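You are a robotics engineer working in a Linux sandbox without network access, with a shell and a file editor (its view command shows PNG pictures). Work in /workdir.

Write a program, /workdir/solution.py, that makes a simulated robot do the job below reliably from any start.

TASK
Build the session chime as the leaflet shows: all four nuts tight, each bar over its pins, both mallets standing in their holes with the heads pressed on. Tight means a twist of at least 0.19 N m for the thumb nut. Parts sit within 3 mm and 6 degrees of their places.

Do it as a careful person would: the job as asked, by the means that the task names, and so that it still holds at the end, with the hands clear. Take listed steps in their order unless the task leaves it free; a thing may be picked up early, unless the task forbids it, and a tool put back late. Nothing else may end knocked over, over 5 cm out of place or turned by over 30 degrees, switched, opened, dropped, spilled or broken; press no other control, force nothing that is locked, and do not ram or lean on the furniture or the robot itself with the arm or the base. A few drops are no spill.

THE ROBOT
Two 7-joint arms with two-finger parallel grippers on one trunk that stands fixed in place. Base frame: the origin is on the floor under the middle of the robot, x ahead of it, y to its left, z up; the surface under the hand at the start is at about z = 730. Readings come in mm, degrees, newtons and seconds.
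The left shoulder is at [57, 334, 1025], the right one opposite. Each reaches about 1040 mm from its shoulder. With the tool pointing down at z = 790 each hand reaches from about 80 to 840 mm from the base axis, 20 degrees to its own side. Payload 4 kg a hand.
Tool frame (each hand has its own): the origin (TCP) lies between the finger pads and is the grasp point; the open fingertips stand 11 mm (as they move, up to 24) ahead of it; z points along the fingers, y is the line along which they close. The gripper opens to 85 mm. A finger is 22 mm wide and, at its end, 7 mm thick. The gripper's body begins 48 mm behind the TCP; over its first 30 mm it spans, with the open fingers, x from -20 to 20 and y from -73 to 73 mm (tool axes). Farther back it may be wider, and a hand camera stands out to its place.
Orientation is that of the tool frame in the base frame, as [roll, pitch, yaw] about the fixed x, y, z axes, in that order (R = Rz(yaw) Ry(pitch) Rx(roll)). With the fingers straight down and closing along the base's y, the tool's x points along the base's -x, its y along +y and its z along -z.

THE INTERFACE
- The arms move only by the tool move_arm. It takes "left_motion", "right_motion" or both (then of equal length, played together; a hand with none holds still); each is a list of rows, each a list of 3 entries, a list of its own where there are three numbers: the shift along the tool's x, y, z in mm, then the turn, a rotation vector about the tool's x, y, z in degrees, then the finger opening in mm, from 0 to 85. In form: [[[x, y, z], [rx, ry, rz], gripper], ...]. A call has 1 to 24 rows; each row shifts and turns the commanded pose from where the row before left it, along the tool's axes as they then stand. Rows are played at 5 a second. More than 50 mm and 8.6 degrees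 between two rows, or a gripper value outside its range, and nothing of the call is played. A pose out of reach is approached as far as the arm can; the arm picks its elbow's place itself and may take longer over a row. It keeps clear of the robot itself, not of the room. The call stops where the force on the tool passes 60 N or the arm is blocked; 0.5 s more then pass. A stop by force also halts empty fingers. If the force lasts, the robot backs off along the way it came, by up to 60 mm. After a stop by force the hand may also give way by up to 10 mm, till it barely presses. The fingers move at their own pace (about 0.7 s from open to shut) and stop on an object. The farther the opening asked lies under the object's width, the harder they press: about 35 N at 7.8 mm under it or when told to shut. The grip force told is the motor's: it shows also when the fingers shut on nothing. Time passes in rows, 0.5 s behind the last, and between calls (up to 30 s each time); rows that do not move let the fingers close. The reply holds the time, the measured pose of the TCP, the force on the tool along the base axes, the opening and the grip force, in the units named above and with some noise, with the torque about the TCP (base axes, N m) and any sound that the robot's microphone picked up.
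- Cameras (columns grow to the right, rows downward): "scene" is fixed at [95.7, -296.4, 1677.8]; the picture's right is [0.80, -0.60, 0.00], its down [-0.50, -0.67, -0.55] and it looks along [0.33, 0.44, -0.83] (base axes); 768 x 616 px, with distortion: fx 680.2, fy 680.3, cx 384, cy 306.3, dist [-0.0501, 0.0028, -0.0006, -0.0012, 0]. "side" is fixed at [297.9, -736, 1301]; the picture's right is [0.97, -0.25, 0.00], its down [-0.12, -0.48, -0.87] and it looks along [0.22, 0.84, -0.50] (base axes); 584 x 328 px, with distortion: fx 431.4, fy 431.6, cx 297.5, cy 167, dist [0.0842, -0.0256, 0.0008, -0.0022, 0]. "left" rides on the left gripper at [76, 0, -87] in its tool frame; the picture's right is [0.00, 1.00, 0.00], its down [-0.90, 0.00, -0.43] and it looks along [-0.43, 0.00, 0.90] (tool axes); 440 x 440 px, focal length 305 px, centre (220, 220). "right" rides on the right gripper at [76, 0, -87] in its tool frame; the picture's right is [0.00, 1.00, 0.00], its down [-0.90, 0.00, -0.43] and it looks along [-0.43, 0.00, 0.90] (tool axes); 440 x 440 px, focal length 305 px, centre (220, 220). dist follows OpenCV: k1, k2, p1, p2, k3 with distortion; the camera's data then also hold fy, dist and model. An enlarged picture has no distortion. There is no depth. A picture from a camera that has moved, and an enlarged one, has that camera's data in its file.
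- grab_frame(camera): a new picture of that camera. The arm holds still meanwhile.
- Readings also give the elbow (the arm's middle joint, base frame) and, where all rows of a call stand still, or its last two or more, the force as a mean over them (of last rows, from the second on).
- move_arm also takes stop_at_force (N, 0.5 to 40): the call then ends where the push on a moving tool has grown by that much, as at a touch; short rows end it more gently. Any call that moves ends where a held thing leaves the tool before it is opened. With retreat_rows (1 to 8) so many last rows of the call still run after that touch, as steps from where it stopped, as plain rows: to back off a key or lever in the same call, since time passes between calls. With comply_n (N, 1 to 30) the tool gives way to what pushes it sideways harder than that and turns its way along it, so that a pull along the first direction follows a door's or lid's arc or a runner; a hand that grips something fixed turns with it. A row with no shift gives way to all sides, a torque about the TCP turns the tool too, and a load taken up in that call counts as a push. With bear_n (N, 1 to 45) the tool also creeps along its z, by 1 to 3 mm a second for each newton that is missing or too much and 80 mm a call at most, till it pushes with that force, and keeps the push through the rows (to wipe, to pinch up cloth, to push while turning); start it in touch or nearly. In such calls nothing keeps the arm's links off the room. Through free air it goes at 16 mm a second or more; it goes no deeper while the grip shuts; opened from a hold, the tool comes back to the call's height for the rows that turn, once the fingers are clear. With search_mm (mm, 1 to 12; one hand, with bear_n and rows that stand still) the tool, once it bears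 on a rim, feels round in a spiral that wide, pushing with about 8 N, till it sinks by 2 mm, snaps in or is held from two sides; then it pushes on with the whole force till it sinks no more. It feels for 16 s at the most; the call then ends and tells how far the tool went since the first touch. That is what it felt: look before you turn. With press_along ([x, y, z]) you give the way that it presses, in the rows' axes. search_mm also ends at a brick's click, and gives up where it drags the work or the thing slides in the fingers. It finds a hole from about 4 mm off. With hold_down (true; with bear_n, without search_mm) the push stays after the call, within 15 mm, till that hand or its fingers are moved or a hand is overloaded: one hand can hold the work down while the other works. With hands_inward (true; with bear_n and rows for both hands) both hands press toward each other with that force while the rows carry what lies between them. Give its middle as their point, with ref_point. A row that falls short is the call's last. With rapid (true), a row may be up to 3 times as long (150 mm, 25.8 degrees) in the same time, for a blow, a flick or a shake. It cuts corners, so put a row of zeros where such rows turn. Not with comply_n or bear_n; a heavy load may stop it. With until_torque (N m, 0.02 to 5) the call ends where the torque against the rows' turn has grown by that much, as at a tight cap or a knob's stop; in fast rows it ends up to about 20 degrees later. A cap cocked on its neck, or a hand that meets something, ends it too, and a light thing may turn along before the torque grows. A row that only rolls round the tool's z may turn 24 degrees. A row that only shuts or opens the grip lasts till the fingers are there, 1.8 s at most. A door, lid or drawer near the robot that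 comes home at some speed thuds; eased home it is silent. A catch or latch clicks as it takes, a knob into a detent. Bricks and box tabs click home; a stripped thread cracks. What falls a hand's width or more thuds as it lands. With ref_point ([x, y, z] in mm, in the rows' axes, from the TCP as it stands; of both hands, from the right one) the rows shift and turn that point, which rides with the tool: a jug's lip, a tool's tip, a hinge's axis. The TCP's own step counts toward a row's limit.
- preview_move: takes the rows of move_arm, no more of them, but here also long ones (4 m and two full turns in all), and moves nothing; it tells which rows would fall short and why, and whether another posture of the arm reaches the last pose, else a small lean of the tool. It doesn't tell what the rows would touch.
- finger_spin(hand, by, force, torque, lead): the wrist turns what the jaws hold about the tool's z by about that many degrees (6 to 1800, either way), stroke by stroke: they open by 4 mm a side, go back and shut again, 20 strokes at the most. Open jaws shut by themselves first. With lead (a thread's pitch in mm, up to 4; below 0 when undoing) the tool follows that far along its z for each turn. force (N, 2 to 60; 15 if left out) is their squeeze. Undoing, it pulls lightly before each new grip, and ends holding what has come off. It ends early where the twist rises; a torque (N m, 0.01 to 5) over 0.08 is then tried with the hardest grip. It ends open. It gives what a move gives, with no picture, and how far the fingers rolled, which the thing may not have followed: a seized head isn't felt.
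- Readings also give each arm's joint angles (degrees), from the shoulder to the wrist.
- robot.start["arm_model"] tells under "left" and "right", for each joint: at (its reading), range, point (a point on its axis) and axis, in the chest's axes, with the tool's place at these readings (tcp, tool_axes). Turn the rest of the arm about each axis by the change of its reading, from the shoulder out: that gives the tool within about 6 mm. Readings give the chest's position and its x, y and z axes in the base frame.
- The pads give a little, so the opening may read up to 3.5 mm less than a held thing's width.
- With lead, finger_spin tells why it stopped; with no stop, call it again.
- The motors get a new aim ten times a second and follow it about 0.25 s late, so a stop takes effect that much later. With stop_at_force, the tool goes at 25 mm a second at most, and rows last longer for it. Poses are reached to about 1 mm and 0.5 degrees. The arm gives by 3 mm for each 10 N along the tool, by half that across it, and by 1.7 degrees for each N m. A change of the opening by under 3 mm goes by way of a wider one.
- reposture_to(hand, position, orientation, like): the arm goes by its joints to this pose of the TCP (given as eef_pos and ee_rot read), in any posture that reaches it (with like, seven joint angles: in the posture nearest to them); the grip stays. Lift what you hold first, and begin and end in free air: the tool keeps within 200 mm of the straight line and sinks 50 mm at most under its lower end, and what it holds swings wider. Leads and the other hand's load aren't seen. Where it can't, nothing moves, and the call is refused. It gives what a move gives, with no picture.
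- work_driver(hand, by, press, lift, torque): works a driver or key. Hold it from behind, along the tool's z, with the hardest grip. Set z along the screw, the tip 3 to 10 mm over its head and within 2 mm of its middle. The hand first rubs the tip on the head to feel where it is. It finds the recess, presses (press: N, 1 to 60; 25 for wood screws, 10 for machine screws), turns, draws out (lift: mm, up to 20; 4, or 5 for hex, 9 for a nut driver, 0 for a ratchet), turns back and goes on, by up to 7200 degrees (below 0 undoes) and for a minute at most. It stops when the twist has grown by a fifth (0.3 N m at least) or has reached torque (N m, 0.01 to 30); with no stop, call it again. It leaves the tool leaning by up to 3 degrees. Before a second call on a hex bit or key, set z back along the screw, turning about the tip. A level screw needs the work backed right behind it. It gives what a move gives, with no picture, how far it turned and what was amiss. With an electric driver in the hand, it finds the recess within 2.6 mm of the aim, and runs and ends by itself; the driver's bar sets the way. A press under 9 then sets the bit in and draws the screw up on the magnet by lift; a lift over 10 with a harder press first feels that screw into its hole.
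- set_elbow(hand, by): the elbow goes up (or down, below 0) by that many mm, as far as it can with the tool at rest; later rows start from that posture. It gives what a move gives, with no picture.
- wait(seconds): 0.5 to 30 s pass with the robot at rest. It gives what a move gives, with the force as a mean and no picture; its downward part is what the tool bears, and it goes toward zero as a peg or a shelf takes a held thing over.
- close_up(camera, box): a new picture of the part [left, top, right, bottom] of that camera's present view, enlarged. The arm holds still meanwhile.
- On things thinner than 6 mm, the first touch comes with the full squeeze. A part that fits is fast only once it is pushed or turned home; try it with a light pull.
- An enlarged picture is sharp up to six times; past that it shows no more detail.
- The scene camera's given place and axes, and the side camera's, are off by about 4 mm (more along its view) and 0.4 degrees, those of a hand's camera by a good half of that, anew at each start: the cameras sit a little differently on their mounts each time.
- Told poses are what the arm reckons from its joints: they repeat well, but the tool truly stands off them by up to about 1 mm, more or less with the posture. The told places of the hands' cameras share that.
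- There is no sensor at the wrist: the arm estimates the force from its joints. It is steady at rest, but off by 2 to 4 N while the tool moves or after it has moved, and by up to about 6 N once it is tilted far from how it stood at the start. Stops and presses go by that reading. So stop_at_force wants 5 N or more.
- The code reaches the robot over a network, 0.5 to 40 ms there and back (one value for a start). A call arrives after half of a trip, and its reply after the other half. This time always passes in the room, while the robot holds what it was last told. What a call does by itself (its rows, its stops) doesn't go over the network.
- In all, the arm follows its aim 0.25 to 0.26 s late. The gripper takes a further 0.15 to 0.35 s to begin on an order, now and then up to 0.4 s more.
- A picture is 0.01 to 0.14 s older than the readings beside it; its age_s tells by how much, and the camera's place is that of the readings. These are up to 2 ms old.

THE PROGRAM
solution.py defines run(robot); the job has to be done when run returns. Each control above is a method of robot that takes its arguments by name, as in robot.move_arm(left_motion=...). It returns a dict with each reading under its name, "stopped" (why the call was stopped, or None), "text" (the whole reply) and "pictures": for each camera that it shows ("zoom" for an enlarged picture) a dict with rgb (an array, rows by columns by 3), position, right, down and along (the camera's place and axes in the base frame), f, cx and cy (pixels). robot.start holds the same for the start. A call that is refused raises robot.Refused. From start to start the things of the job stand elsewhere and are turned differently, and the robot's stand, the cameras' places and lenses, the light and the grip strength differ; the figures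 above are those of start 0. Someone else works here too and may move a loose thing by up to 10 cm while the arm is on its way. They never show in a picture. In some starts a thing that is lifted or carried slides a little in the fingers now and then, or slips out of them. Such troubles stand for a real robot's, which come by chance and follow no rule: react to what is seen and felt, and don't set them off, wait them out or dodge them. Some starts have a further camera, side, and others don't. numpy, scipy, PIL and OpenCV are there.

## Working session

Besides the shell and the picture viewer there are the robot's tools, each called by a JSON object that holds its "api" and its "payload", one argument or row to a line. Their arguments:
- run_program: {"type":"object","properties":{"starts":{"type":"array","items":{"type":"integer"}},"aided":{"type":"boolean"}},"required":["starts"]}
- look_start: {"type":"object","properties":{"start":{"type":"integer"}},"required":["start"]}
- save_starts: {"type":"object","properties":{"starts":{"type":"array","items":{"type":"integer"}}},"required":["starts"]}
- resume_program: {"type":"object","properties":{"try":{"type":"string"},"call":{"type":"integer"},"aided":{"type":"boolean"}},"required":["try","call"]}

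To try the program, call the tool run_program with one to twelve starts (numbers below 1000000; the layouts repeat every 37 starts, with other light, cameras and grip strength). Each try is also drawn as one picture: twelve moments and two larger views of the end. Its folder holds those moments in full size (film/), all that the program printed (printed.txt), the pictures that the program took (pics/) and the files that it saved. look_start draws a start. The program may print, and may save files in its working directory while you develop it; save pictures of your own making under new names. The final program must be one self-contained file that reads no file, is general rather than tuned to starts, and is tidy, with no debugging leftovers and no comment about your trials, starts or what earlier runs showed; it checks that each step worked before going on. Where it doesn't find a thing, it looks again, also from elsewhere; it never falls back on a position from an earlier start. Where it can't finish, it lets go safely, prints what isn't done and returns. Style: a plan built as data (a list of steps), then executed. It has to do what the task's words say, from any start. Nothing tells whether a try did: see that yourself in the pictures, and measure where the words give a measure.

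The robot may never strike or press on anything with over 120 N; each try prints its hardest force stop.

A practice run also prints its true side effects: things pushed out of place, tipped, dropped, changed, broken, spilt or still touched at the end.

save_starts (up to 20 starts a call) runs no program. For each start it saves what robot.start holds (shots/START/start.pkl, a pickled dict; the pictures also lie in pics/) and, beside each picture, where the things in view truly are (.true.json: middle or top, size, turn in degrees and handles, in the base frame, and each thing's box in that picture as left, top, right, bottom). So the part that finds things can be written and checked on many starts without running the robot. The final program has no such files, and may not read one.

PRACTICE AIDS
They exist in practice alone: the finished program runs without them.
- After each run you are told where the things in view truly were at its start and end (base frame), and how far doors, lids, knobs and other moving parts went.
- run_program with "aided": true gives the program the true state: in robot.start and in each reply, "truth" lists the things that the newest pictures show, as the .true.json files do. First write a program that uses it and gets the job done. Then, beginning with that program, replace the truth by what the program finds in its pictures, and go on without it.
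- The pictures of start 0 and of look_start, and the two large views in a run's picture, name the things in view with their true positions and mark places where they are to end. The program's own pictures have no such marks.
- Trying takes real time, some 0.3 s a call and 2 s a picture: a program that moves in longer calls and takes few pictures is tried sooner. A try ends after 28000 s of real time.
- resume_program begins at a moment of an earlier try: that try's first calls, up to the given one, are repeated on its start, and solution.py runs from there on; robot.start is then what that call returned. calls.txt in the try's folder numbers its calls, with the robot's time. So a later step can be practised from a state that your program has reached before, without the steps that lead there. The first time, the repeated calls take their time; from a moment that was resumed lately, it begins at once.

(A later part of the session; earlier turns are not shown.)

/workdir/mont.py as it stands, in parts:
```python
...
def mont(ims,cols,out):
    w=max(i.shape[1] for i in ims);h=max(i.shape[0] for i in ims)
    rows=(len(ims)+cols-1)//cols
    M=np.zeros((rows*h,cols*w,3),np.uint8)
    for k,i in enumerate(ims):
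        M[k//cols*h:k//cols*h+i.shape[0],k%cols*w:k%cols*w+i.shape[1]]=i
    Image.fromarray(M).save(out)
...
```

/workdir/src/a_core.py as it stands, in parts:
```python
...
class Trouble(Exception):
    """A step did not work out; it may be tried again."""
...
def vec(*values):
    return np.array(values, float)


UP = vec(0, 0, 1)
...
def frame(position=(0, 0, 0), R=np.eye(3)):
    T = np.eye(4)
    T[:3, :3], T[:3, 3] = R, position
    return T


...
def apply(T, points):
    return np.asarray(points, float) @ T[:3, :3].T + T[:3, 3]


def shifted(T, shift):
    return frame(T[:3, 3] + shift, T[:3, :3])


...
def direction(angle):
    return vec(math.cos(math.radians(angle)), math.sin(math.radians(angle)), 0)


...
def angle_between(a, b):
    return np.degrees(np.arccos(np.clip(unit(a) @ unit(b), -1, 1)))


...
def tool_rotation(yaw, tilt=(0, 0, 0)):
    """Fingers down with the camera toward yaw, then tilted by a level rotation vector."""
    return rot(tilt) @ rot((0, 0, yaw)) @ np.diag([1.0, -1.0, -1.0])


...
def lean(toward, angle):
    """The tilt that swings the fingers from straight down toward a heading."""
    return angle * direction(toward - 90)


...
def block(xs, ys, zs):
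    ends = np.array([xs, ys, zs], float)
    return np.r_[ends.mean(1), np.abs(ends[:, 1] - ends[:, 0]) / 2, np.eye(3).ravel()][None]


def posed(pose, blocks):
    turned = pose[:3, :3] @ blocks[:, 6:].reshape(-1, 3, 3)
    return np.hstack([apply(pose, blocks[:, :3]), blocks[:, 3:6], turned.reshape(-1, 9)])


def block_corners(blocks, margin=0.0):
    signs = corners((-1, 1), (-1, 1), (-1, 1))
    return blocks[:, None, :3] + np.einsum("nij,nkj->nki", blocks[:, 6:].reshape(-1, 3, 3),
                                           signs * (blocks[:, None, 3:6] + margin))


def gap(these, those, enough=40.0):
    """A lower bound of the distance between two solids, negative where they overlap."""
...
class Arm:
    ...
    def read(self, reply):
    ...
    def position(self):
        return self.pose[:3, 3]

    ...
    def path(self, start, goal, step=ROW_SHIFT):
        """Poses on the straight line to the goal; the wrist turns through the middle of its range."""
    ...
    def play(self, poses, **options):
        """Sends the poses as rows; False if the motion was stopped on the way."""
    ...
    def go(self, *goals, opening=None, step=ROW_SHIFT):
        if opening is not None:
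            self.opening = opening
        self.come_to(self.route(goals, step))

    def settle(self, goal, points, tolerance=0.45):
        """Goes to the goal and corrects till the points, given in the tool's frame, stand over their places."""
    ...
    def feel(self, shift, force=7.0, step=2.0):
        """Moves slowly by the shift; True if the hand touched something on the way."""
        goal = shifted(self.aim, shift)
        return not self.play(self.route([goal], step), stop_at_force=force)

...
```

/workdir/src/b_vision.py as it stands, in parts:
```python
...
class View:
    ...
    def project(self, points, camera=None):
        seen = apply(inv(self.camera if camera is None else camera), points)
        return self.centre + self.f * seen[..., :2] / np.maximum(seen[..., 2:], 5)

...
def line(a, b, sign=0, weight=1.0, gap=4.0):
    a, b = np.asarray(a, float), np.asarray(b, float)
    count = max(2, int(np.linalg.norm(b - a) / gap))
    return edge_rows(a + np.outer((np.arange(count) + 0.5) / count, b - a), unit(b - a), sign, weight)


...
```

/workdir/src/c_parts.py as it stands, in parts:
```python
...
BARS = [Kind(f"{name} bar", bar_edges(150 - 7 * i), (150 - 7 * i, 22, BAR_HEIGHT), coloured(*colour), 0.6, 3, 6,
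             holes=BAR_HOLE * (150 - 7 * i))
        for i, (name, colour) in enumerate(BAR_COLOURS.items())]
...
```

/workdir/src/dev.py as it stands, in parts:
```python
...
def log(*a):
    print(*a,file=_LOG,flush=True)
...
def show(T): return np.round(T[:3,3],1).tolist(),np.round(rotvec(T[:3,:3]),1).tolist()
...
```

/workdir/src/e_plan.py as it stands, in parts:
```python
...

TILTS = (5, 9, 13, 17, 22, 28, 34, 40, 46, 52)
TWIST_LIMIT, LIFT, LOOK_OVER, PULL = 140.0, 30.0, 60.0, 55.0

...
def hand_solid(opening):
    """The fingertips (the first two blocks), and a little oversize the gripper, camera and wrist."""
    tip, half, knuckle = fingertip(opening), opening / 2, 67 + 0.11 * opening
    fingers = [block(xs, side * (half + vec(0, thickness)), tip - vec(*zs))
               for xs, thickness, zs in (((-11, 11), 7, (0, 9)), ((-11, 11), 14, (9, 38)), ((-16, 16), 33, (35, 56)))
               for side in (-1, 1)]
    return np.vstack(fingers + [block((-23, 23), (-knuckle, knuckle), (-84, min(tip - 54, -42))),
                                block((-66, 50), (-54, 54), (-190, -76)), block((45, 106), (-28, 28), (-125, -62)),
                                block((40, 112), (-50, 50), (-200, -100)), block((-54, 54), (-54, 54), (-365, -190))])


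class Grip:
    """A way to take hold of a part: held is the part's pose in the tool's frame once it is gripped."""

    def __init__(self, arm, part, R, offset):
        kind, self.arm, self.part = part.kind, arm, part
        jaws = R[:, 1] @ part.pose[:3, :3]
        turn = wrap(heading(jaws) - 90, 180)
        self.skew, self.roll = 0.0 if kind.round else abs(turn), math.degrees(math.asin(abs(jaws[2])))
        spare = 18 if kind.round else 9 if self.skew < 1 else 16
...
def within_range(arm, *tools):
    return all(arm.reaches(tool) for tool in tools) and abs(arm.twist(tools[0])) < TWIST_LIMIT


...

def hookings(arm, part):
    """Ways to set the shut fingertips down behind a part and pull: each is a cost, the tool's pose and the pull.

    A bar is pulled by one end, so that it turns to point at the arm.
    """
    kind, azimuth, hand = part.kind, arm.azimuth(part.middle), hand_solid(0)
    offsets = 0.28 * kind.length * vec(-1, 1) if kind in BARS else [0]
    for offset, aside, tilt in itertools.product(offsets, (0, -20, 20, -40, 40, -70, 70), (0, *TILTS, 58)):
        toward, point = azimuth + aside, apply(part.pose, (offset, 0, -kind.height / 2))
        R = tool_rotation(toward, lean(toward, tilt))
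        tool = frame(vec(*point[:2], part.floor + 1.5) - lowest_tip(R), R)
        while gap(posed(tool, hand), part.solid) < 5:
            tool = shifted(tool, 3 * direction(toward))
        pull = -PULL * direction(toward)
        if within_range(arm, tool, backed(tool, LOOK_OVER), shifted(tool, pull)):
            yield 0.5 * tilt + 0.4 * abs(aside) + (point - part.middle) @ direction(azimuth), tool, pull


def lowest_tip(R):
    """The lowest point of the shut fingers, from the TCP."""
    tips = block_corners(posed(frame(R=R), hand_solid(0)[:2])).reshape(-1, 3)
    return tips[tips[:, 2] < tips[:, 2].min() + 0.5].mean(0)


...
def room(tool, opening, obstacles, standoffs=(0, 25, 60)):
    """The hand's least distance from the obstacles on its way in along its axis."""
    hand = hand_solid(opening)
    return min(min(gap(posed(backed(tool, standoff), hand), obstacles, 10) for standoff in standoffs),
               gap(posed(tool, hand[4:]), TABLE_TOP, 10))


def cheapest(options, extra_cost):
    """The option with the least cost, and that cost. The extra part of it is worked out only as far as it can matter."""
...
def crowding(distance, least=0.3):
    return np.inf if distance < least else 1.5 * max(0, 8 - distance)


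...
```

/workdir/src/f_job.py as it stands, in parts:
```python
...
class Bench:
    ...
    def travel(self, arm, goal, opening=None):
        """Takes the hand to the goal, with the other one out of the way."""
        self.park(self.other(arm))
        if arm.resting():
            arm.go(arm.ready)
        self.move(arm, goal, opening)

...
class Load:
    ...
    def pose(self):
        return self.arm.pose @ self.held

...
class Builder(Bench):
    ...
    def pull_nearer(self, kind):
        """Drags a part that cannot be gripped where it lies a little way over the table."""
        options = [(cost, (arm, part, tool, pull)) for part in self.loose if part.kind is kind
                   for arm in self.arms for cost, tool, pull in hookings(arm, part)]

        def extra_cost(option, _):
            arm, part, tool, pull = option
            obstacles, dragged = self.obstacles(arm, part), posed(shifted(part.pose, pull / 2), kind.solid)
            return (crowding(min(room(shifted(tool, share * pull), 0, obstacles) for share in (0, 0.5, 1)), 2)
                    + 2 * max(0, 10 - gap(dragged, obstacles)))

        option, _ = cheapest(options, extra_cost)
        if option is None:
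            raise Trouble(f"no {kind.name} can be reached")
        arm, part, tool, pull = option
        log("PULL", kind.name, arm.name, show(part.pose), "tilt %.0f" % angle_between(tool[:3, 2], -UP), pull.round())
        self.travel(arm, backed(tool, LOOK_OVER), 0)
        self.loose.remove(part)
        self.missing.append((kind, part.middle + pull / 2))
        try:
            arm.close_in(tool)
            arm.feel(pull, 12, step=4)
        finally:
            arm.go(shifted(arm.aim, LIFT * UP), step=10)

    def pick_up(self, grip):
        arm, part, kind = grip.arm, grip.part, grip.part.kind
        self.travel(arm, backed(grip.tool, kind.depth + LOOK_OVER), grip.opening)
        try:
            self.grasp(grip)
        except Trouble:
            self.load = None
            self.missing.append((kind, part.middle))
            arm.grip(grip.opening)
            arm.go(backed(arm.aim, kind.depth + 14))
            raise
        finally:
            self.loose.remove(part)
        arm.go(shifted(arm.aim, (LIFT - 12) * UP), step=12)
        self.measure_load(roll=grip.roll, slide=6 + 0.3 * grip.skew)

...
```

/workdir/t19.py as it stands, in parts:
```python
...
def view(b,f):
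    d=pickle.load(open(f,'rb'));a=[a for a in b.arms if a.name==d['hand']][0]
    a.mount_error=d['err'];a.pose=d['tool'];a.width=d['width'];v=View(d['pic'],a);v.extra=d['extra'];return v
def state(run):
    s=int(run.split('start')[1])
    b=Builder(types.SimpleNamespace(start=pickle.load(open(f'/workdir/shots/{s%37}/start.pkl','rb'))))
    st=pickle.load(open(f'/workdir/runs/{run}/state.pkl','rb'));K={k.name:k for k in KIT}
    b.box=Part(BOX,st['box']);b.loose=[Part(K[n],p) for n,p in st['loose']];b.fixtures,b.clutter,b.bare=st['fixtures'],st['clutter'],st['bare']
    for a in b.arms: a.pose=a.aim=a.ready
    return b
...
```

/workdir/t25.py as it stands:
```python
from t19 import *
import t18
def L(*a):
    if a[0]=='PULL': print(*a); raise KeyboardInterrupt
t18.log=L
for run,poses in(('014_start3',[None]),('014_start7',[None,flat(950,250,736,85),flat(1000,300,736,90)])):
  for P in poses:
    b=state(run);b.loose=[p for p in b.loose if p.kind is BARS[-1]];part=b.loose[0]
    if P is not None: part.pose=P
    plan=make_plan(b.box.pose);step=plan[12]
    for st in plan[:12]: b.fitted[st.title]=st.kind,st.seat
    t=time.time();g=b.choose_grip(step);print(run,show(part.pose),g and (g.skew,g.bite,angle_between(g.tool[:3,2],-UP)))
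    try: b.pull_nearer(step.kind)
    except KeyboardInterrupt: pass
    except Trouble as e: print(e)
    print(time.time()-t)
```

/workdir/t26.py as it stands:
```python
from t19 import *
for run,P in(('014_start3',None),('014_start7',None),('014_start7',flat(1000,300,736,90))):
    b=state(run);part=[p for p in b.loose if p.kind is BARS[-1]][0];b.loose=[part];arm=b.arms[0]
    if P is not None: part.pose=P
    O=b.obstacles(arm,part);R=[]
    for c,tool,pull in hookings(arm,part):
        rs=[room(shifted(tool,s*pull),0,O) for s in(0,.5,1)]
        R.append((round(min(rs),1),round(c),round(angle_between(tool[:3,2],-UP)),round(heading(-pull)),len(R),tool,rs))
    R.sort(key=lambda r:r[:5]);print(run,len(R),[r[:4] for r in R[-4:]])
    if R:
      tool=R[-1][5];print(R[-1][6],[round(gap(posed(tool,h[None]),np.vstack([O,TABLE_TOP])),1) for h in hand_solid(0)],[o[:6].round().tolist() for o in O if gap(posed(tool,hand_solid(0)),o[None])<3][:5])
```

```bash
cd /workdir; cat > t27.py <<'E'
from t19 import *
b=state('014_start1')
ims=[]
for f in sorted(glob.glob('/workdir/runs/017_start0/v*_hand.pkl')):
    v=view(b,f);P,w=v.extra;k=1.5
    im=cv2.resize(np.clip(v.rgb*1.3,0,255).astype('u1'),None,fx=k,fy=k,interpolation=cv2.INTER_CUBIC)
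    C=block_corners(posed(P,hand_solid(w)))
    for c in C:
        q=(v.project(c)+.5)*k-.5
        for i in range(8):
            for bit in (1,2,4):
                if not i&bit: cv2.line(im,tuple(np.round(q[i]).astype(int).tolist()),tuple(np.round(q[i|bit]).astype(int).tolist()),(0,255,0),1)
    ims.append(im)
mont(ims[:4],2,'/workdir/v/a.png')
E
python3 t27.py
```

```text
(no output)
```

View /workdir/v/a.png

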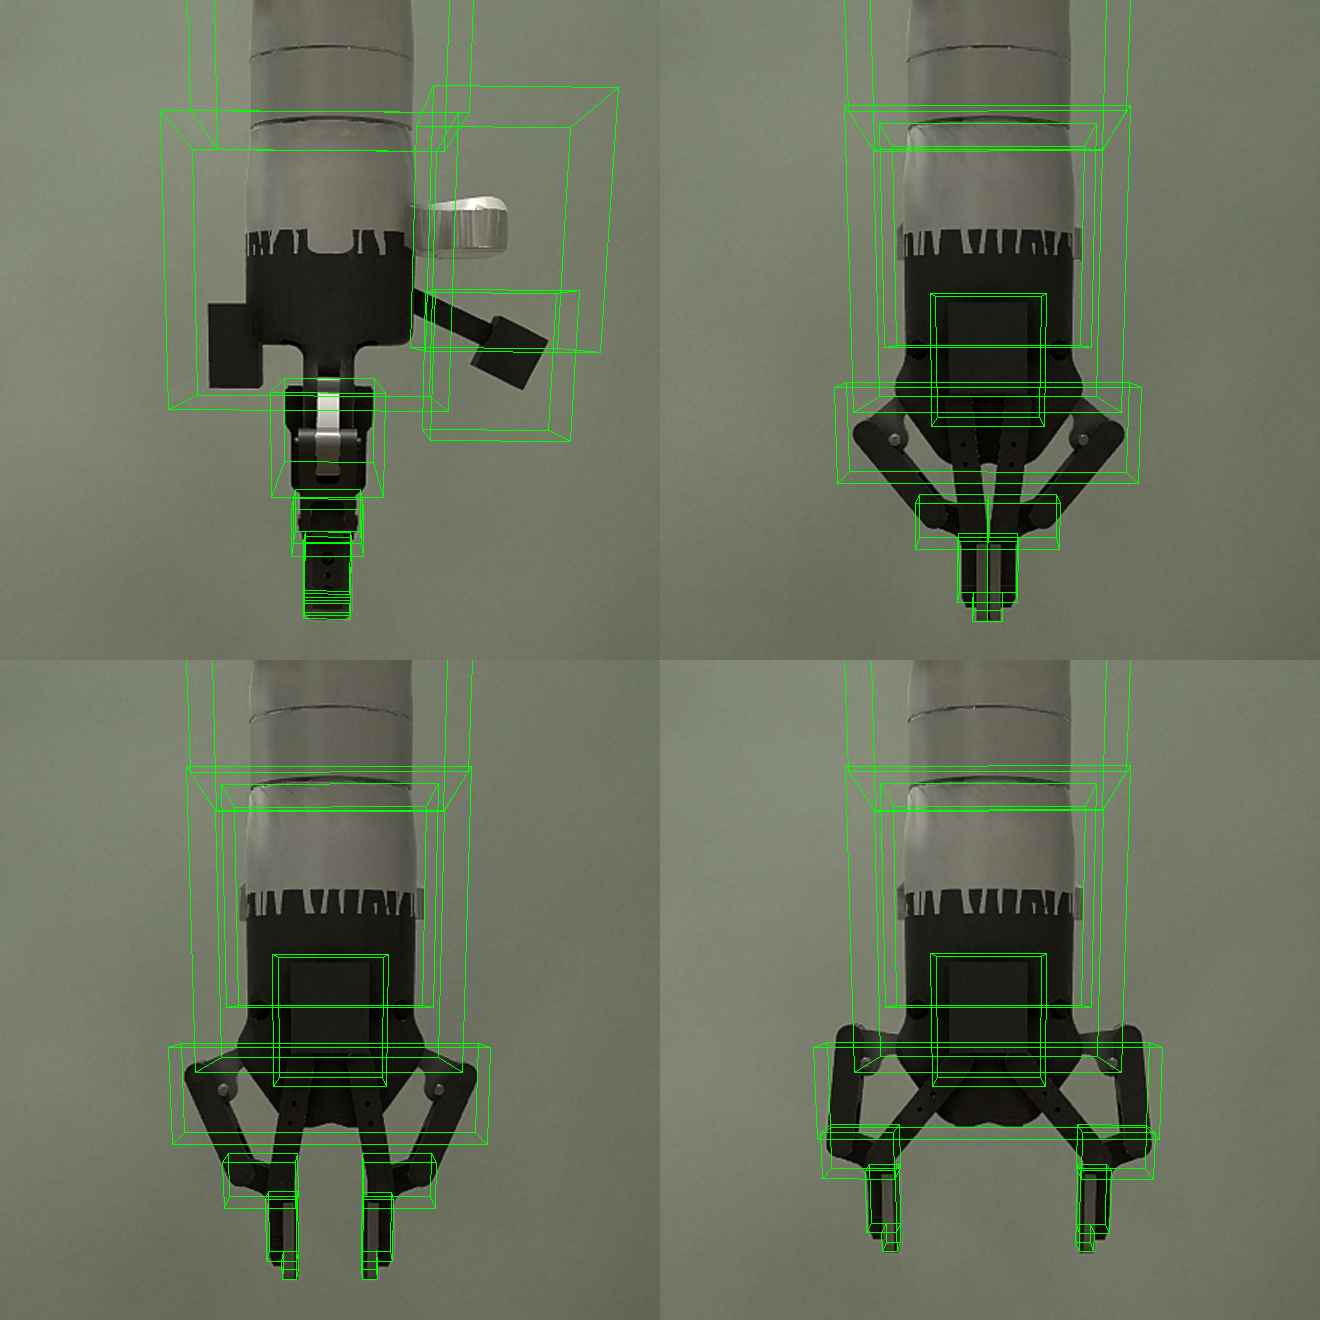

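```bash
cd /workdir; python3 - <<'E'
import re
p='src/e_plan.py';s=open(p).read()
old=s[s.index("    return np.vstack(fingers + [block((-23, 23)"):s.index("class Grip:")]
new='''    return np.vstack(fingers + [block((-21, 21), (-knuckle, knuckle), (-90, min(tip - 54, -42))),
                                block((-42, 42), (-45, 45), (-250, -96)), block((-59, -28), (-24, 24), (-128, -82)),
                                block((40, 104), (-23, 23), (-134, -78)), block((36, 90), (-49, 49), (-180, -138)),
                                block((-54, 54), (-54, 54), (-365, -250))])


'''
s=s.replace(old,new)
s=s.replace("TILTS = (5, 9, 13, 17, 22, 28, 34, 40, 46, 52)","TILTS = (5, 9, 13, 17, 22, 28, 34, 40, 46, 52, 58)")
s=s.replace("offsets = 0.28 * kind.length * vec(-1, 1) if kind in BARS else [0]","offsets = kind.length * vec(0, -0.15, 0.15, -0.3, 0.3) if kind in BARS else [0]")
s=s.replace("(0, -20, 20, -40, 40, -70, 70), (0, *TILTS, 58))","(0, -10, 10, -20, 20, -40, 40, -70, 70), (0, *TILTS))")
s=s.replace("yield 0.5 * tilt + 0.4 * abs(aside) + (point - part.middle) @ direction(azimuth), tool, pull","yield 0.5 * tilt + 0.4 * abs(aside) + (point - part.middle) @ direction(azimuth) - 0.3 * abs(offset), tool, pull")
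open(p,'w').write(s)
E
python3 t27.py; python3 t26.py; python3 t25.py
```

```text
014_start3 1 [(np.float64(-11.9), 10, 52, -15)]
[np.float64(-11.949753011856046), np.float64(-9.803345732466198), np.float64(-2.235623348100603)] [np.float64(1.5), np.float64(1.5), np.float64(7.0), np.float64(7.0), np.float64(19.1), np.float64(9.5), np.float64(-2.3), np.float64(11.9), np.float64(28.9), np.float64(18.7), np.float64(9.8), 40.0] [[956.0, 122.0, 864.0, 2.0, 210.0, 150.0]]
014_start7 87 [(np.float64(-6.1), 56, 58, -51), (np.float64(-3.6), 62, 46, -51), (np.float64(-0.6), 65, 52, -51), (np.float64(1.6), 68, 58, -51)]
[np.float64(1.5503160077457903), 10, 10] [np.float64(1.5), np.float64(1.5), np.float64(6.3), np.float64(3.0), np.float64(15.8), np.float64(5.8), np.float64(2.2), np.float64(38.7), np.float64(16.9), np.float64(19.9), 40.0, 40.0] [[848.0, -82.0, 863.0, 2.0, 210.0, 150.0], [871.0, -82.0, 736.0, 100.0, 210.0, 5.0]]
014_start7 0 []
014_start3 ([1000.8, 411.4, 735.9], [-0.0, 0.0, 68.5]) None
no pink bar can be reached
1.3854658603668213
014_start7 ([867.9, 178.8, 736.0], [0.0, -0.0, 173.9]) (38.340382019987885, np.float64(3.12), np.float64(21.999999999999996))
no pink bar can be reached
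2.3271751403808594
014_start7 ([950.0, 250.0, 736.0], [0.0, 0.0, 85.0]) None
PULL pink bar left ([950.0, 250.0, 736.0], [0.0, 0.0, 85.0]) tilt 40 [-55.   5.  -0.]
1.3290112018585205
014_start7 ([1000.0, 300.0, 736.0], [0.0, 0.0, 90.0]) None
no pink bar can be reached
1.2380180358886719
```

```bash
cd /workdir; python3 - <<'E'
p='src/e_plan.py';s=open(p).read()
old=s[s.index("def hookings(arm, part):"):s.index("def lowest_tip(R):")]
new='''def hookings(arm, part):
    """Ways to set the shut fingertips down behind a part and pull: each is a cost and the tool's first and last pose.

    A bar is best pulled by one end, so that it turns to point at the arm.
    """
    kind, azimuth, hand = part.kind, arm.azimuth(part.middle), hand_solid(0)
    offsets = kind.length * vec(0, -0.15, 0.15, -0.3, 0.3) if kind in BARS else [0]
    for offset, aside, tilt in itertools.product(offsets, (0, -10, 10, -20, 20, -40, 40, -70, 70), range(0, 59, 3)):
        toward, point = azimuth + aside, apply(part.pose, (offset, 0, -kind.height / 2))

        def touching(ahead, slant):
            R = tool_rotation(toward, lean(toward, slant))
            return frame(vec(*point[:2], part.floor + 1.5) + ahead * direction(toward) - lowest_tip(R), R)

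        ahead = next(ahead for ahead in itertools.count(15, 3) if gap(posed(touching(ahead, tilt), hand), part.solid) > 5)
        first, last = touching(ahead, tilt), touching(ahead - PULL, 0.85 * tilt)
        if within_range(arm, first, shifted(first, LIFT * UP), last, shifted(last, LIFT * UP)):
            yield 0.5 * tilt + 0.4 * abs(aside) + (point - part.middle) @ direction(azimuth) - 0.3 * abs(offset), first, last


'''
s=s.replace(old,new).replace("60.0, 55.0","60.0, 65.0")
open(p,'w').write(s)
p='src/f_job.py';s=open(p).read()
old=s[s.index("        options = [(cost, (arm, part, tool, pull))"):s.index("    def pick_up(self, grip):")]
new='''        options = [(cost, (arm, part, first, last)) for part in self.loose if part.kind is kind
                   for arm in self.arms for cost, first, last in hookings(arm, part)]

        def extra_cost(option, _):
            arm, part, first, last = option
            obstacles, dragged = self.obstacles(arm, part), shifted(part.pose, (last - first)[:3, 3] / 2)
            poses = [shifted(first, LIFT * UP), first, *arm.path(first, last, 25), shifted(last, LIFT * UP)]
            return (crowding(min(room(pose, 0, obstacles, (0,)) for pose in poses), 2)
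                    + 2 * max(0, 10 - gap(posed(dragged, kind.solid), obstacles)))

        option, _ = cheapest(options, extra_cost)
        if option is None:
            raise Trouble(f"no {kind.name} can be reached")
        arm, part, first, last = option
        log("PULL", kind.name, arm.name, show(part.pose), "tilt %.0f" % angle_between(first[:3, 2], -UP), first[:3, 3].round(), last[:3, 3].round())
        self.travel(arm, shifted(first, LIFT * UP), 0)
        self.loose.remove(part)
        self.missing.append((kind, part.middle + (last - first)[:3, 3] / 2))
        arm.settle(shifted(first, 10 * UP), [(0, 0, 20)], 1.5)
        if not arm.feel((first[2, 3] - arm.position[2]) * UP):
            sag = (arm.aim[2, 3] - arm.position[2]) * UP
            arm.play(arm.path(arm.aim, shifted(last, sag), 4), stop_at_force=12)
        arm.go(shifted(arm.aim, LIFT * UP), step=10)

'''
s=s.replace(old,new)
open(p,'w').write(s)
E
sed -i 's/for P in poses:/for P in poses:/' t25.py; python3 t25.py
```

```text
014_start3 ([1000.8, 411.4, 735.9], [-0.0, 0.0, 68.5]) None
PULL pink bar left ([1000.8, 411.4, 735.9], [-0.0, 0.0, 68.5]) tilt 57 [1038.  429.  754.] [976. 424. 756.]
3.341341972351074
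014_start7 ([867.9, 178.8, 736.0], [0.0, -0.0, 173.9]) (38.340382019987885, np.float64(3.12), np.float64(21.999999999999996))
no pink bar can be reached
4.899901628494263
014_start7 ([950.0, 250.0, 736.0], [0.0, 0.0, 85.0]) None
PULL pink bar left ([950.0, 250.0, 736.0], [0.0, 0.0, 85.0]) tilt 39 [970. 281. 757.] [908. 287. 758.]
2.8431127071380615
014_start7 ([1000.0, 300.0, 736.0], [0.0, 0.0, 90.0]) None
PULL pink bar left ([1000.0, 300.0, 736.0], [0.0, 0.0, 90.0]) tilt 51 [1018.  332.  755.] [957. 334. 756.]
2.804370880126953
```

```bash
cd /workdir; cat src/d_find.py
```

```text
# ---------------------------------------------------------------- finding things

WORK_AREA = (180, 1100, -620, 700)
CELL = 2.0
OPPONENT = np.array([[1 / 3, 1 / 3, 1 / 3], [1, -1, 0], [0.5, 0.5, -1]], np.float32)


def table_tone(view):
    points = corners(np.arange(220, 950, 8), np.arange(-520, 520, 8), (TABLE,))
    pixels = view.project(points)
    tones = sample(view.tone, pixels)[view.sees(pixels)]
    return np.median(tones if len(tones) > 50 else view.tone.reshape(-1, 3), axis=0)


class Chart:
    """A top view of one level, fused from several pictures."""

    def __init__(self, views, area, level):
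        x, y = np.meshgrid(np.arange(*area[:2], CELL), np.arange(*area[2:], CELL))
        self.points, self.origin = np.dstack([x, y, 0 * x + level]), vec(area[0], area[2])
        layers = []
        for view in views:
            pixels = view.project(self.points)
            colour = (sample(view.tone, pixels) - table_tone(view)) @ OPPONENT.T
            layers.append(np.where(view.sees(pixels)[..., None], colour, np.inf).astype(np.float32))
        layers = np.array(layers)
        layers.sort(axis=0)
        count = np.isfinite(layers).sum(0)
        middle = [np.take_along_axis(layers, np.maximum(count - k, 0)[None] // 2, 0)[0] for k in (0, 1)]
        self.seen = count[..., 0] > 0
        self.colour = cv2.GaussianBlur(np.where(count > 0, (middle[0] + middle[1]) / 2, 0), (0, 0), 0.7)
        light, red, yellow = np.moveaxis(self.colour, -1, 0)
        busy = cv2.blur(np.abs(light - cv2.blur(light, (7, 7))), (5, 5))
        self.odd = (np.hypot(1.5 * red, yellow - 0.14 * light) > 0.17) | (light < -0.95) | (busy > 0.09)

    def bare_round(self, point, radius):
        """The share of bare table on a circle."""
        circle = apply(frame(point), ring(0, 0, 0, radius)[:, :3])
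        return sample(np.float32(self.seen & ~self.odd), (circle[:, :2] - self.origin) / CELL).mean()

    def cover(self, mask, points, margin=0.0):
        """Marks the cells within the margin of the points' outline."""
        hull = cv2.convexHull(np.round((points[:, :2] - self.origin) / CELL).astype(np.int32))
        cv2.fillConvexPoly(mask, hull, 1)
        cv2.polylines(mask, [hull], True, 1, max(1, int(2 * margin / CELL)))

    def patches(self, test, length, width, yaws, sides, count):
        """Where an oblong that passes the colour test stands out against its sides: pairs of contrast and pose."""
        like, reach = np.float32(np.clip(test(self.colour), 0, 1)), np.hypot(length, width) // (2 * CELL) + 1
        x, y = np.meshgrid(*[np.arange(-reach, reach + 1) * CELL] * 2)
        best, turn = np.zeros(like.shape, np.float32), np.zeros(like.shape)
        for yaw in yaws:
            c, s, _ = direction(yaw)
            inside = np.float32((abs(c * x + s * y) < length / 2) & (abs(c * y - s * x) < width / 2))
            mean = cv2.filter2D(like, -1, inside / inside.sum(), borderType=cv2.BORDER_CONSTANT)
            beside = [np.roll(mean, np.round(-1.25 * width / CELL * direction(yaw + side)[:2]).astype(int), (1, 0))
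                      for side in sides]
            contrast = mean - np.max(beside, axis=0)
            turn[contrast > best] = yaw
            best = np.maximum(best, contrast)
        places = []
        while len(places) < count and best.max() > 0.04:
            cell = np.unravel_index(best.argmax(), best.shape)
            places.append((float(best[cell]), flat(*self.points[cell], turn[cell])))
            offset = np.abs(apply(inv(places[-1][1]), self.points))
            best[(offset[..., 0] < max(0.6 * length, 20)) & (offset[..., 1] < max(0.6 * width, 20))] = 0
        return places

    def proposals(self, kind, count):
        if kind.round:
            return self.patches(kind.colour, 0.8 * kind.width, 0.8 * kind.width, [0], range(0, 360, 45), count)
        length, width, step = {RAIL: (248, 9, 2), BOX: (372, 123, 5)}.get(kind, (kind.length, kind.width, 7.5))
        return self.patches(kind.colour, length, width, np.arange(0, 180, step), (-90, 90), count)


def views_of(views, point, count=4):
    """The pictures that show the point largest."""
    showing = [view for view in views if view.sees(view.project(point[None]))[0]]
    return sorted(showing, key=lambda view: -view.scale(point))[:count]


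def match(views, part, reach, step=1.0, hidden=()):
    """Fits a part whose height and tilt are known, within reach of its pose."""
    kind, standing = part.kind, part.kind.round and abs(part.pose[2, 2]) > 0.97
    level = flat(*part.middle, heading(part.pose[:, 0]))
    attitude = inv(level) @ part.pose
    turn = 0 if standing else min(np.degrees(2 * reach / max(kind.length, kind.height)), 15)
    level, share = fit(views, turned(kind.edges, attitude), level, (reach, reach, 0, 0, 0, turn), step,
                       (reach, reach, 0.25, 0, 0, turn), hidden)
    return level @ attitude, share


def resting_heights(kind):
    """The heights at which the top of such a part may be found."""
    raised = [STICK_FOOT] if kind is STICK else [0, RACK_HEIGHT] if kind in BARS else [0]
    return [TABLE + kind.height + height for height in raised]


def find_box(views):
    """The box's pose; which end is which is left open."""
    fits = []
    for _, place in Chart(views, WORK_AREA, TABLE + BOX_HEIGHT).proposals(BOX, 2):
        for flip in (0, 180):
            near = views_of(views, place[:3, 3], 5)
            pose = sweep(near, box_edges, place @ flat(0, 0, 0, flip), (60, 28, 0, 0, 0, 8), 4)
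            fits.append(match(near, Part(BOX, pose), 8, 2))
    return max(fits, key=lambda fit: fit[1], default=(None, 0))


def find_parts(views, area, wanted, taken):
    """Looks for as many parts of each kind as are wanted, except inside the blocks that are taken."""
    low = Chart(views, area, TABLE + 15)
    sightings = []
    for kind, count in wanted.items():
        chart = Chart(views, area, TABLE + STAND_HEIGHT + 4) if kind is STICK else low
        for contrast, place in chart.proposals(kind, count + (1 if kind in BARS else 12 if kind is STICK else 6)):
            near = views_of(views, place[:3, 3])
            stand = posed(flat(*place[:2, 3], TABLE), block((-20, 20), (-20, 20), (0, STAND_HEIGHT * (kind is STICK))))
            reach, step = (12, 2) if kind is RAIL else (6, 1.5)
            fits = [match(near, Part(kind, flat(*place[:2, 3], top, heading(place[:, 0]))), reach, step, stand)
                    for top in resting_heights(kind)]
            pose, share = max(fits, key=lambda fit: fit[1])
            alone = 0.6 + 0.4 * low.bare_round(pose[:3, 3], 29) if kind in (NUT, HEAD) else 1
            sightings.append((share * alone * contrast ** 0.3, Part(kind, pose)))
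    parts = []
    for merit, part in sorted(sightings, key=lambda sighting: -sighting[0]):
        others = np.vstack([taken] + [other.solid for other in parts])
        missing = wanted[part.kind] - sum(other.kind is part.kind for other in parts)
        if merit > 0.3 and missing and gap(posed(part.pose, block((-4, 4), (-4, 4), (-20, 20))), others) > 0:
            parts.append(part)
            part.merit = merit  # dev
    find_parts.all = sightings  # dev
    return parts, low


def glimpses(views, area, kind, known):
    """Places, the likeliest first, where a part may lie that is none of the known ones."""
    places = []
    for level in TABLE + vec(8, 24, 42, 58):
        chart = Chart(views, area, level)
        places += chart.proposals(kind, 8 if kind.round else 3)
        if kind is STICK:
            places += chart.patches(black, 70, 10, np.arange(0, 180, 10), (-90, 90), 4)
    alike = [part.middle for part in known if part.kind is kind or kind.round and part.kind.round]
    chosen = []
    for contrast, place in sorted(places, key=lambda pair: -pair[0]):
        if all(np.linalg.norm((place[:3, 3] - other)[:2]) > 18 for other in alike):
            alike.append(place[:3, 3])
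            chosen.append(place)
            log("glimpse %.2f" % contrast, show(place))  # dev
    return chosen


def attitudes(kind):
    """The ways in which a fallen part may lie, as poses round the middle of what was glimpsed; and the spans to search."""
    middle = frame((0, 0, kind.height * (0.75 if kind is STICK else 0.5)))
    if kind is STICK:
        turns, spans = [(0, yaw) for yaw in (0,)] + [(tilt, yaw) for tilt in (60, 75, 90) for yaw in (0, 180)], (14, 6, 14, 0, 7, 7)
        return [flat(0, 0, 0, yaw) @ frame(R=rot((0, tilt, 0))) @ middle for tilt, yaw in turns], spans
    if kind.round:
        turns = [(0, 0), (180, 0)] + [(tilt, yaw) for tilt in (40, 90) for yaw in range(0, 360, 15)]
        return [flat(0, 0, 0, yaw) @ frame(R=rot((0, tilt, 0))) @ middle for tilt, yaw in turns], (8, 8, 12, 0, 0, 0)
    pitches, rolls = ((0, -7, 7), (0, -35, 35, -90, 90)) if kind is RAIL else ((0, -14, 14, -28, 28), (0, -35, 35, 90))
    spans = (18, 6, 12, 0, 3.5, 2) if kind is RAIL else (12, 6, 12, 0, 7, 5)
    return [frame(R=rot((0, pitch, 0)) @ rot((roll, 0, 0))) @ middle for pitch in pitches for roll in rolls], spans


def locate(views, kind, place, solids):
    """The part as it lies, any way up, near the place; and the share of its edges found."""
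    (poses, spans), fits = attitudes(kind), []
    step = 2 if kind in (NUT, HEAD) else 3
    for attitude in poses:
        model = turned(kind.edges, attitude)
        level = sweep(views, model, place, spans, step, solids)
        level, share = refine(views, model, level, (5, 5, 5, 15, 15, 15), 1.5 * step, solids)
        fits.append((level @ attitude, share))
    found = []
    for pose, _ in sorted(fits, key=lambda fit: -fit[1])[:4]:
        pose, share = refine(views, kind.edges, pose, (2, 2, 2, 5, 5, 0 if kind.round else 2), 1.5, solids)
        part = Part(kind, pose, strayed=True)
        if kind in (NUT, HEAD) and abs(pose[2, 2]) > 0.985:
            stand = frame(part.middle, rot((0, 0 if pose[2, 2] > 0 else 180, 0))) @ frame((0, 0, kind.height / 2))
            part.pose, share = refine(views, kind.edges, stand, (2, 2, 2, 0, 0, 0), 1.5, solids)
        found.append((part, share * lies_free(part, solids)))
    return max(found, key=lambda fit: fit[1])


def lies_free(part, solids):
    """Whether the part rests on something and does not stick in it."""
    solids, core = np.vstack([solids, TABLE_TOP]), part.solid[:1]
    core[:, 3:6] *= 0.3
    return gap(part.solid, solids) < 5 and gap(core, solids) > -1


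def find_leaflet(views, chart):
    half, fits = LEAFLET_WIDTH / 2, []
    for _, place in chart.patches(paper, LEAFLET_WIDTH, 40, range(81, 100, 3), [90], 7):
        guess = flat(*apply(place, (0, 20, 0))[:2], TABLE + 4, heading(place[:, 0]) - 90)
        pose = sweep(views, leaflet_edges, guess, (25, 35, 0, 0, 0, 3), 3)
        fits.append(refine(views, leaflet_edges, pose, (5, 5, 1, 0, 0, 2), 4))
    pose, share = max(fits, key=lambda fit: fit[1], default=(None, 0))
    if share < 0.5:
        return NOTHING
    board = block((0, 5), (-half, half), (0, LEAFLET_HEIGHT))
    foot = block((0, 200), (-half, half), (-4, 6))
    return np.vstack([posed(pose @ frame(R=rot((0, LEAFLET_LEAN, 0))), board), posed(pose, foot)])


def find_clutter(views, chart, known):
    """Blocks round whatever is neither table nor known, and the points of bare table."""
    odd = chart.odd & chart.seen
    explained = np.zeros(odd.shape, np.uint8)
    for points in block_corners(known):
        tall = points[:, 2].max() > TABLE + 200
        seen = [view.on_level(view.project(points), chart.points[0, 0, 2]) for view in views] if tall else []
        for outline_points in [points] + [np.clip(shadow, -3000, 3000) for shadow in seen]:
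            chart.cover(explained, outline_points, 16)
    clutter = ndimage.binary_closing(odd, np.ones((3, 3))) & (explained == 0) & (chart.points[..., 0] > 290)
    clutter = ndimage.binary_opening(clutter, np.ones((8, 8)))
    labels, count = ndimage.label(clutter)
    large = np.bincount(labels.ravel()) * CELL ** 2 > 110 ** 2
    blocks, tile = [NOTHING], 16
    for i, k in itertools.product(range(0, odd.shape[0], tile), range(0, odd.shape[1], tile)):
        here = labels[i:i + tile, k:k + tile]
        if here.any():
            points = chart.points[i:i + tile, k:k + tile][here > 0]
            low, high = points.min(0) - 3, points.max(0) + 3
            blocks.append(block((low[0], high[0]), (low[1], high[1]), (TABLE, TABLE + (330 if large[here.max()] else 105))))
    free = chart.seen & ~ndimage.binary_opening(odd & (explained == 0), np.ones((5, 5)))
    return np.vstack(blocks), chart.points[ndimage.distance_transform_edt(np.pad(free, 1))[1:-1, 1:-1] * CELL > 45]
```

```bash
cd /workdir; cat src/b_vision.py; ls shots/3 shots/3/pics
```

```text
# ---------------------------------------------------------------- pictures

# Lightness, and two axes of hue that count more than it does.
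CONTRASTS = np.float32([[0.333, 0.333, 0.333], [0.816, -0.816, 0], [0.471, 0.471, -0.943]])


class View:
    """One picture of a hand's camera, with what is needed to measure in it."""

    def __init__(self, picture, arm):
        self.picture, self.rgb, self.arm = picture, picture["rgb"], arm
        self.f, self.centre = picture["f"], vec(picture["cx"], picture["cy"]) - 0.5
        self.tool = frame(arm.position, camera_frame(picture)[:3, :3] @ arm.told_mount[:3, :3].T)
        self.told, self.opening = self.tool @ arm.told_mount, arm.width
        self.tone = np.log(self.rgb.astype(np.float32) + 14)
        self.slopes = {}
        self.masks = {}

    @property
    def camera(self):
        return self.told @ self.arm.mount_error

    def project(self, points, camera=None):
        seen = apply(inv(self.camera if camera is None else camera), points)
        return self.centre + self.f * seen[..., :2] / np.maximum(seen[..., 2:], 5)

    def rays(self, pixels):
        flat_rays = (np.asarray(pixels, float) - self.centre) / self.f
        return np.concatenate([flat_rays, np.ones_like(flat_rays[..., :1])], -1) @ self.camera[:3, :3].T

    def on_level(self, pixels, z):
        rays, eye = self.rays(pixels), self.camera[:3, 3]
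        return eye + rays * (z - eye[2]) / np.minimum(rays[..., 2:], -1e-3)

    def scale(self, point):
        """Pixels to a millimetre at that point."""
        return self.f / max(apply(inv(self.camera), point)[2], 20)

    def clear(self):
        """Where the picture is not covered by the hand's own fingers."""
        if "hand" not in self.masks:
            mask = np.ones(self.rgb.shape[:2], np.uint8)
            for solid in finger_solids(self.opening):
                self.blank(mask, apply(self.tool, solid))
            mask[:2], mask[-2:], mask[:, :2], mask[:, -2:] = 0, 0, 0, 0
            self.masks["hand"] = mask
        return self.masks["hand"]

    def blank(self, mask, points):
        hull = cv2.convexHull(np.clip(self.project(points), -9000, 9000).astype(np.int32))
        cv2.fillConvexPoly(mask, hull, 0)

    def sees(self, pixels):
        return sample(self.clear(), pixels, cv2.INTER_NEAREST) > 0

    def edge_strength(self, pixels, normals, signs, blur):
        """How sharply the colour steps across each pixel along its normal.

        Where signs is 1, only a step to a lighter tone counts.
        """
        blur = round(blur, 1)
        if blur not in self.slopes:
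            smooth = cv2.GaussianBlur(self.tone @ CONTRASTS.T, (0, 0), blur)
            self.slopes[blur] = [cv2.Sobel(smooth, cv2.CV_32F, *order, scale=0.32 * np.hypot(blur, 0.9))
                                 for order in ((1, 0), (0, 1))]
        gx, gy = (sample(slope, pixels) for slope in self.slopes[blur])
        nx, ny = normals[..., :1], normals[..., 1:]
        across, along = gx * nx + gy * ny, gy * nx - gx * ny
        size = lambda g: np.sqrt(np.einsum("...k,...k->...", g, g))
        strength = np.maximum(size(across) - 0.7 * size(along), 0)
        return strength * ((signs == 0) | (across[..., 0] > 0))


def sample(image, pixels, way=cv2.INTER_LINEAR):
    pixels = np.asarray(pixels, np.float32)
    shape, count = pixels.shape[:-1], pixels.size // 2
    grid = np.zeros((count // 1024 + 1, 1024, 2), np.float32)
    grid.reshape(-1, 2)[:count] = pixels.reshape(-1, 2)
    values = cv2.remap(image, grid, None, way, borderMode=cv2.BORDER_CONSTANT)
    return values.reshape(-1, *image.shape[2:])[:count].reshape(shape + image.shape[2:])


def finger_solids(opening):
    """Convex pieces, a little oversize, that enclose the gripper as its camera sees it."""
    tip, half = fingertip(opening), opening / 2
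    solids = [corners((-22, 22), (-45, 45), (-70, -44))]
    for side in (-1, 1):
        y = lambda *values: [side * (half + v) for v in values]
        solids.append(corners((-12, 12), y(-1, 8), (tip + 1.5, tip - 40)))
        solids.append(corners((-9, 9), y(0, 16), (tip - 6, tip - 45)))
        solids.append(np.vstack([corners((-15, 15), y(0, 27), (tip - 37, tip - 58)),
                                 corners((-21, 21), (side * 8, side * 75), (-50, -70))]))
    return solids


# ---------------------------------------------------------------- edge models
# A model is a function of the eye's place in the part's frame. It returns the part's visible
# edges, one row for each sample: point, direction across the edge, sign and weight.

def edge_rows(points, across, sign, weight):
    rows = np.empty((len(points), 8))
    rows[:, :3], rows[:, 3:6], rows[:, 6], rows[:, 7] = points, across, sign, weight
    return rows


def line(a, b, sign=0, weight=1.0, gap=4.0):
    a, b = np.asarray(a, float), np.asarray(b, float)
    count = max(2, int(np.linalg.norm(b - a) / gap))
    return edge_rows(a + np.outer((np.arange(count) + 0.5) / count, b - a), unit(b - a), sign, weight)


def ring(x, y, z, radius, sign=0, weight=1.0, count=20):
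    """A level circle; with sign 1 it is darker inside, with -1 lighter."""
    t = (np.arange(count) + 0.5) * 2 * np.pi / count
    out = np.column_stack([np.cos(t), np.sin(t), 0 * t])
    return edge_rows(vec(x, y, z) + radius * out, np.cross(UP, out) * (sign or 1), abs(sign), weight)


def near_half(rows, eye):
    centre = rows[:, :3].mean(0)
    out = rows[:, :3] - centre
    return rows[((eye - rows[:, :3]) * out).sum(1) > 0.25 * np.linalg.norm(out[0]) * np.linalg.norm((eye - centre)[:2])]


def flanks(x, y, z0, z1, radius, eye, sign=0, weight=1.0, gap=2.0):
    """The two outline edges of an upright cylinder."""
    toward = (eye - (x, y, 0))[:2]
    distance = np.linalg.norm(toward)
    if distance < 3 * radius:
        return np.empty((0, 8))
    rows = []
    for side in (-1, 1):
        foot = vec(x, y, 0) + radius * direction(heading(toward) + side * np.degrees(np.arccos(radius / distance)))
        ends = (foot + z0 * UP, foot + z1 * UP)[::side]
        rows.append(line(*ends, sign, weight, gap))
    return np.vstack(rows)


def outline(x0, x1, y0, y1, z, sign=0, weight=1.0, gap=4.0):
    points = [(x0, y0, z), (x1, y0, z), (x1, y1, z), (x0, y1, z)]
    return np.vstack([line(points[i], points[(i + 1) % 4], sign, weight, gap / (1 + i % 2)) for i in range(4)])


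def skirt(x0, x1, y0, y1, z, eye, weight=0.5, gap=4.0):
    """The lower edges of those sides of a block that face the eye."""
    rows = outline(x0, x1, y0, y1, z, 0, weight, gap)
    out, sight = np.cross(rows[:, 3:6], UP), unit(eye - rows[:, :3])
    return rows[(out * sight).sum(1) > 0.12]


def lathed(drums, rings):
    """The model of a turned part. drums: radius, bottom, top and the weight of the flanks."""
    rings, (radii, bottoms, tops, _) = np.vstack(rings), np.array(drums, float).T

    def edges(eye):
        rows = np.vstack([rings] + [flanks(0, 0, low + 1, high - 1, radius, eye, 0, weight, max(1.5, (high - low) / 20))
                                    for radius, low, high, weight in drums])
        way = rows[:, None, :3] + unit(eye - rows[:, None, :3]) * vec(1.5, 3, 6, 9, 13, 18)[:, None]
        radius, z = np.hypot(way[..., :1], way[..., 1:2]), way[..., 2:]
        return rows[~((radius < radii - 0.2) & (z > bottoms) & (z < tops)).any((1, 2))]
    return edges


def turned(model, pose):
    """The model as seen from the frame in which it has that pose."""
    def edges(eye):
        rows = model(apply(inv(pose), eye)).copy()
        rows[:, :3], rows[:, 3:6] = apply(pose, rows[:, :3]), rows[:, 3:6] @ pose[:3, :3].T
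        return rows
    return edges


# ---------------------------------------------------------------- fitting

def nudged(pose, change):
    return pose @ frame(change[:3], rot(change[3:]))


def visible_edges(view, model, pose, hidden=()):
    """The model's samples in the picture: rows, pixels and the normals there."""
    rows = model(apply(inv(pose), view.camera[:3, 3]))
    points = apply(pose, rows[:, :3])
    pixels = view.project(points)
    tangents = unit(view.project(points + 0.2 * rows[:, 3:6] @ pose[:3, :3].T) - pixels)
    keep = view.sees(pixels) & (apply(inv(view.camera), points)[:, 2] > 20)
    if len(hidden) and keep.any():
        keep[keep] = ~shaded(points[keep], view.camera[:3, 3], hidden)
    return rows[keep], pixels[keep], np.column_stack([-tangents[keep, 1], tangents[keep, 0]])


def saturate(strength):
    return strength ** 2 / (strength ** 2 + 0.09 ** 2)


def pixel_motion(view, pose, points):
    """How the points' pixels move with each of the pose's six freedoms."""
    base = view.project(apply(pose, points))
    return np.stack([(view.project(apply(nudged(pose, 0.01 * e), points)) - base) / 0.01 for e in np.eye(6)], -1)


def sweep(views, model, pose, spans, step, hidden=()):
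    """The best pose on a grid of shifts and turns; spans gives the reach of each freedom."""
    size = np.abs(model(vec(0, 0, 1000))[:, :3]).max()
    steps = [step] * 3 + [np.degrees(step / size)] * 3
    grid = np.array(list(itertools.product(*[np.arange(-round(span / s), round(span / s) + 1) * s
                                             for span, s in zip(spans, steps)])))
    total = np.zeros(len(grid))
    for view in views:
        rows, pixels, normals = visible_edges(view, model, pose, hidden)
        if len(rows) < 4:
            continue
        some = slice(None, None, max(1, min(len(rows) * len(grid) // 400000, len(rows) // 45)))
        rows, pixels, normals = rows[some], pixels[some], normals[some]
        motion = np.float32(pixel_motion(view, pose, rows[:, :3]).reshape(-1, 6).T)
        blur = np.clip(0.45 * step * view.scale(pose[:3, 3]), 0.8, 4)
        for first in range(0, len(grid), 2000):
            moved = np.float32(pixels) + (np.float32(grid[first:first + 2000]) @ motion).reshape(-1, len(rows), 2)
            strength = view.edge_strength(moved, np.float32(normals), rows[:, 6], blur)
            total[first:first + 2000] += saturate(strength) @ rows[:, 7] * some.step
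    return nudged(pose, grid[np.argmax(total)])


def edge_offsets(view, rows, pixels, normals, reach):
    """How far along its normal the picture's edge lies from each sample, and how clear it is."""
    steps = np.arange(-np.ceil(2 * reach) - 1, np.ceil(2 * reach) + 2) / 2
    tangents = np.column_stack([normals[:, 1], -normals[:, 0]])
    spots = pixels[:, None] + steps[:, None] * normals[:, None]
    profile = sum(view.edge_strength(spots + k * tangents[:, None], normals[:, None], rows[:, 6:7], 0.9)
                  for k in (-1, 0, 1)) / 3
    left, middle, right = profile[:, :-2], profile[:, 1:-1], profile[:, 2:]
    merit = np.sqrt(middle) * (middle >= left) * (middle > right) * np.exp(-(steps[1:-1] / reach) ** 2)
    best = (np.arange(len(rows)), merit.argmax(1))
    bend = np.minimum(left[best] - 2 * middle[best] + right[best], -1e-9)
    offsets = steps[1:-1][best[1]] + np.clip(0.25 * (left[best] - right[best]) / bend, -0.3, 0.3)
    return offsets, saturate(middle[best]) * (merit[best] > 0)


def refine(views, model, pose, loose, reach=1.5, hidden=(), start=None):
    """Moves the pose, from the start if one is given, till the model's edges lie on those in the pictures.

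    loose tells how far each freedom may plausibly be off. Returns the pose and the share
    of the visible edges that were found where the model has them.
    """
    loose, share = np.maximum(np.asarray(loose, float), 1e-4), 0.0
    lead = np.eye(4) if start is None else inv(pose) @ start
    change = np.r_[lead[:3, 3], rotvec(lead[:3, :3])]
    for width in reach * vec(1, 1, 0.6, 0.4, 0.3, 0.3):
        H, g = np.diag(loose ** -2), -change * loose ** -2
        found = count = 0.0
        for view in views:
            now = nudged(pose, change)
            rows, pixels, normals = visible_edges(view, model, now, hidden)
            if len(rows) < 4:
                continue
            span = max(1.6, width * view.scale(now[:3, 3]))
            offsets, clarity = edge_offsets(view, rows, pixels, normals, span)
            J = np.einsum("nak,na->nk", pixel_motion(view, now, rows[:, :3]), normals)
            weights = rows[:, 7] * clarity / (1 + (offsets / (0.5 * span)) ** 2)
            H, g = H + (J.T * weights) @ J, g + (J.T * weights) @ offsets
            found += (rows[:, 7] * clarity * (np.abs(offsets) < 0.7 * span)).sum()
            count += rows[:, 7].sum()
        change += np.linalg.solve(H, g)
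        share = found / max(count, 25)
    return nudged(pose, change), share


def fit(views, model, pose, spans, step, loose, hidden=()):
    return refine(views, model, pose, loose, 1.5 * step, hidden, sweep(views, model, pose, spans, step, hidden))
shots/3:
pics
start.pkl

shots/3/pics:
000_left.json
000_left.png
000_left.true.json
000_right.json
000_right.png
000_right.true.json
000_scene.json
000_scene.png
000_scene.true.json
000_side.json
000_side.png
000_side.true.json
```

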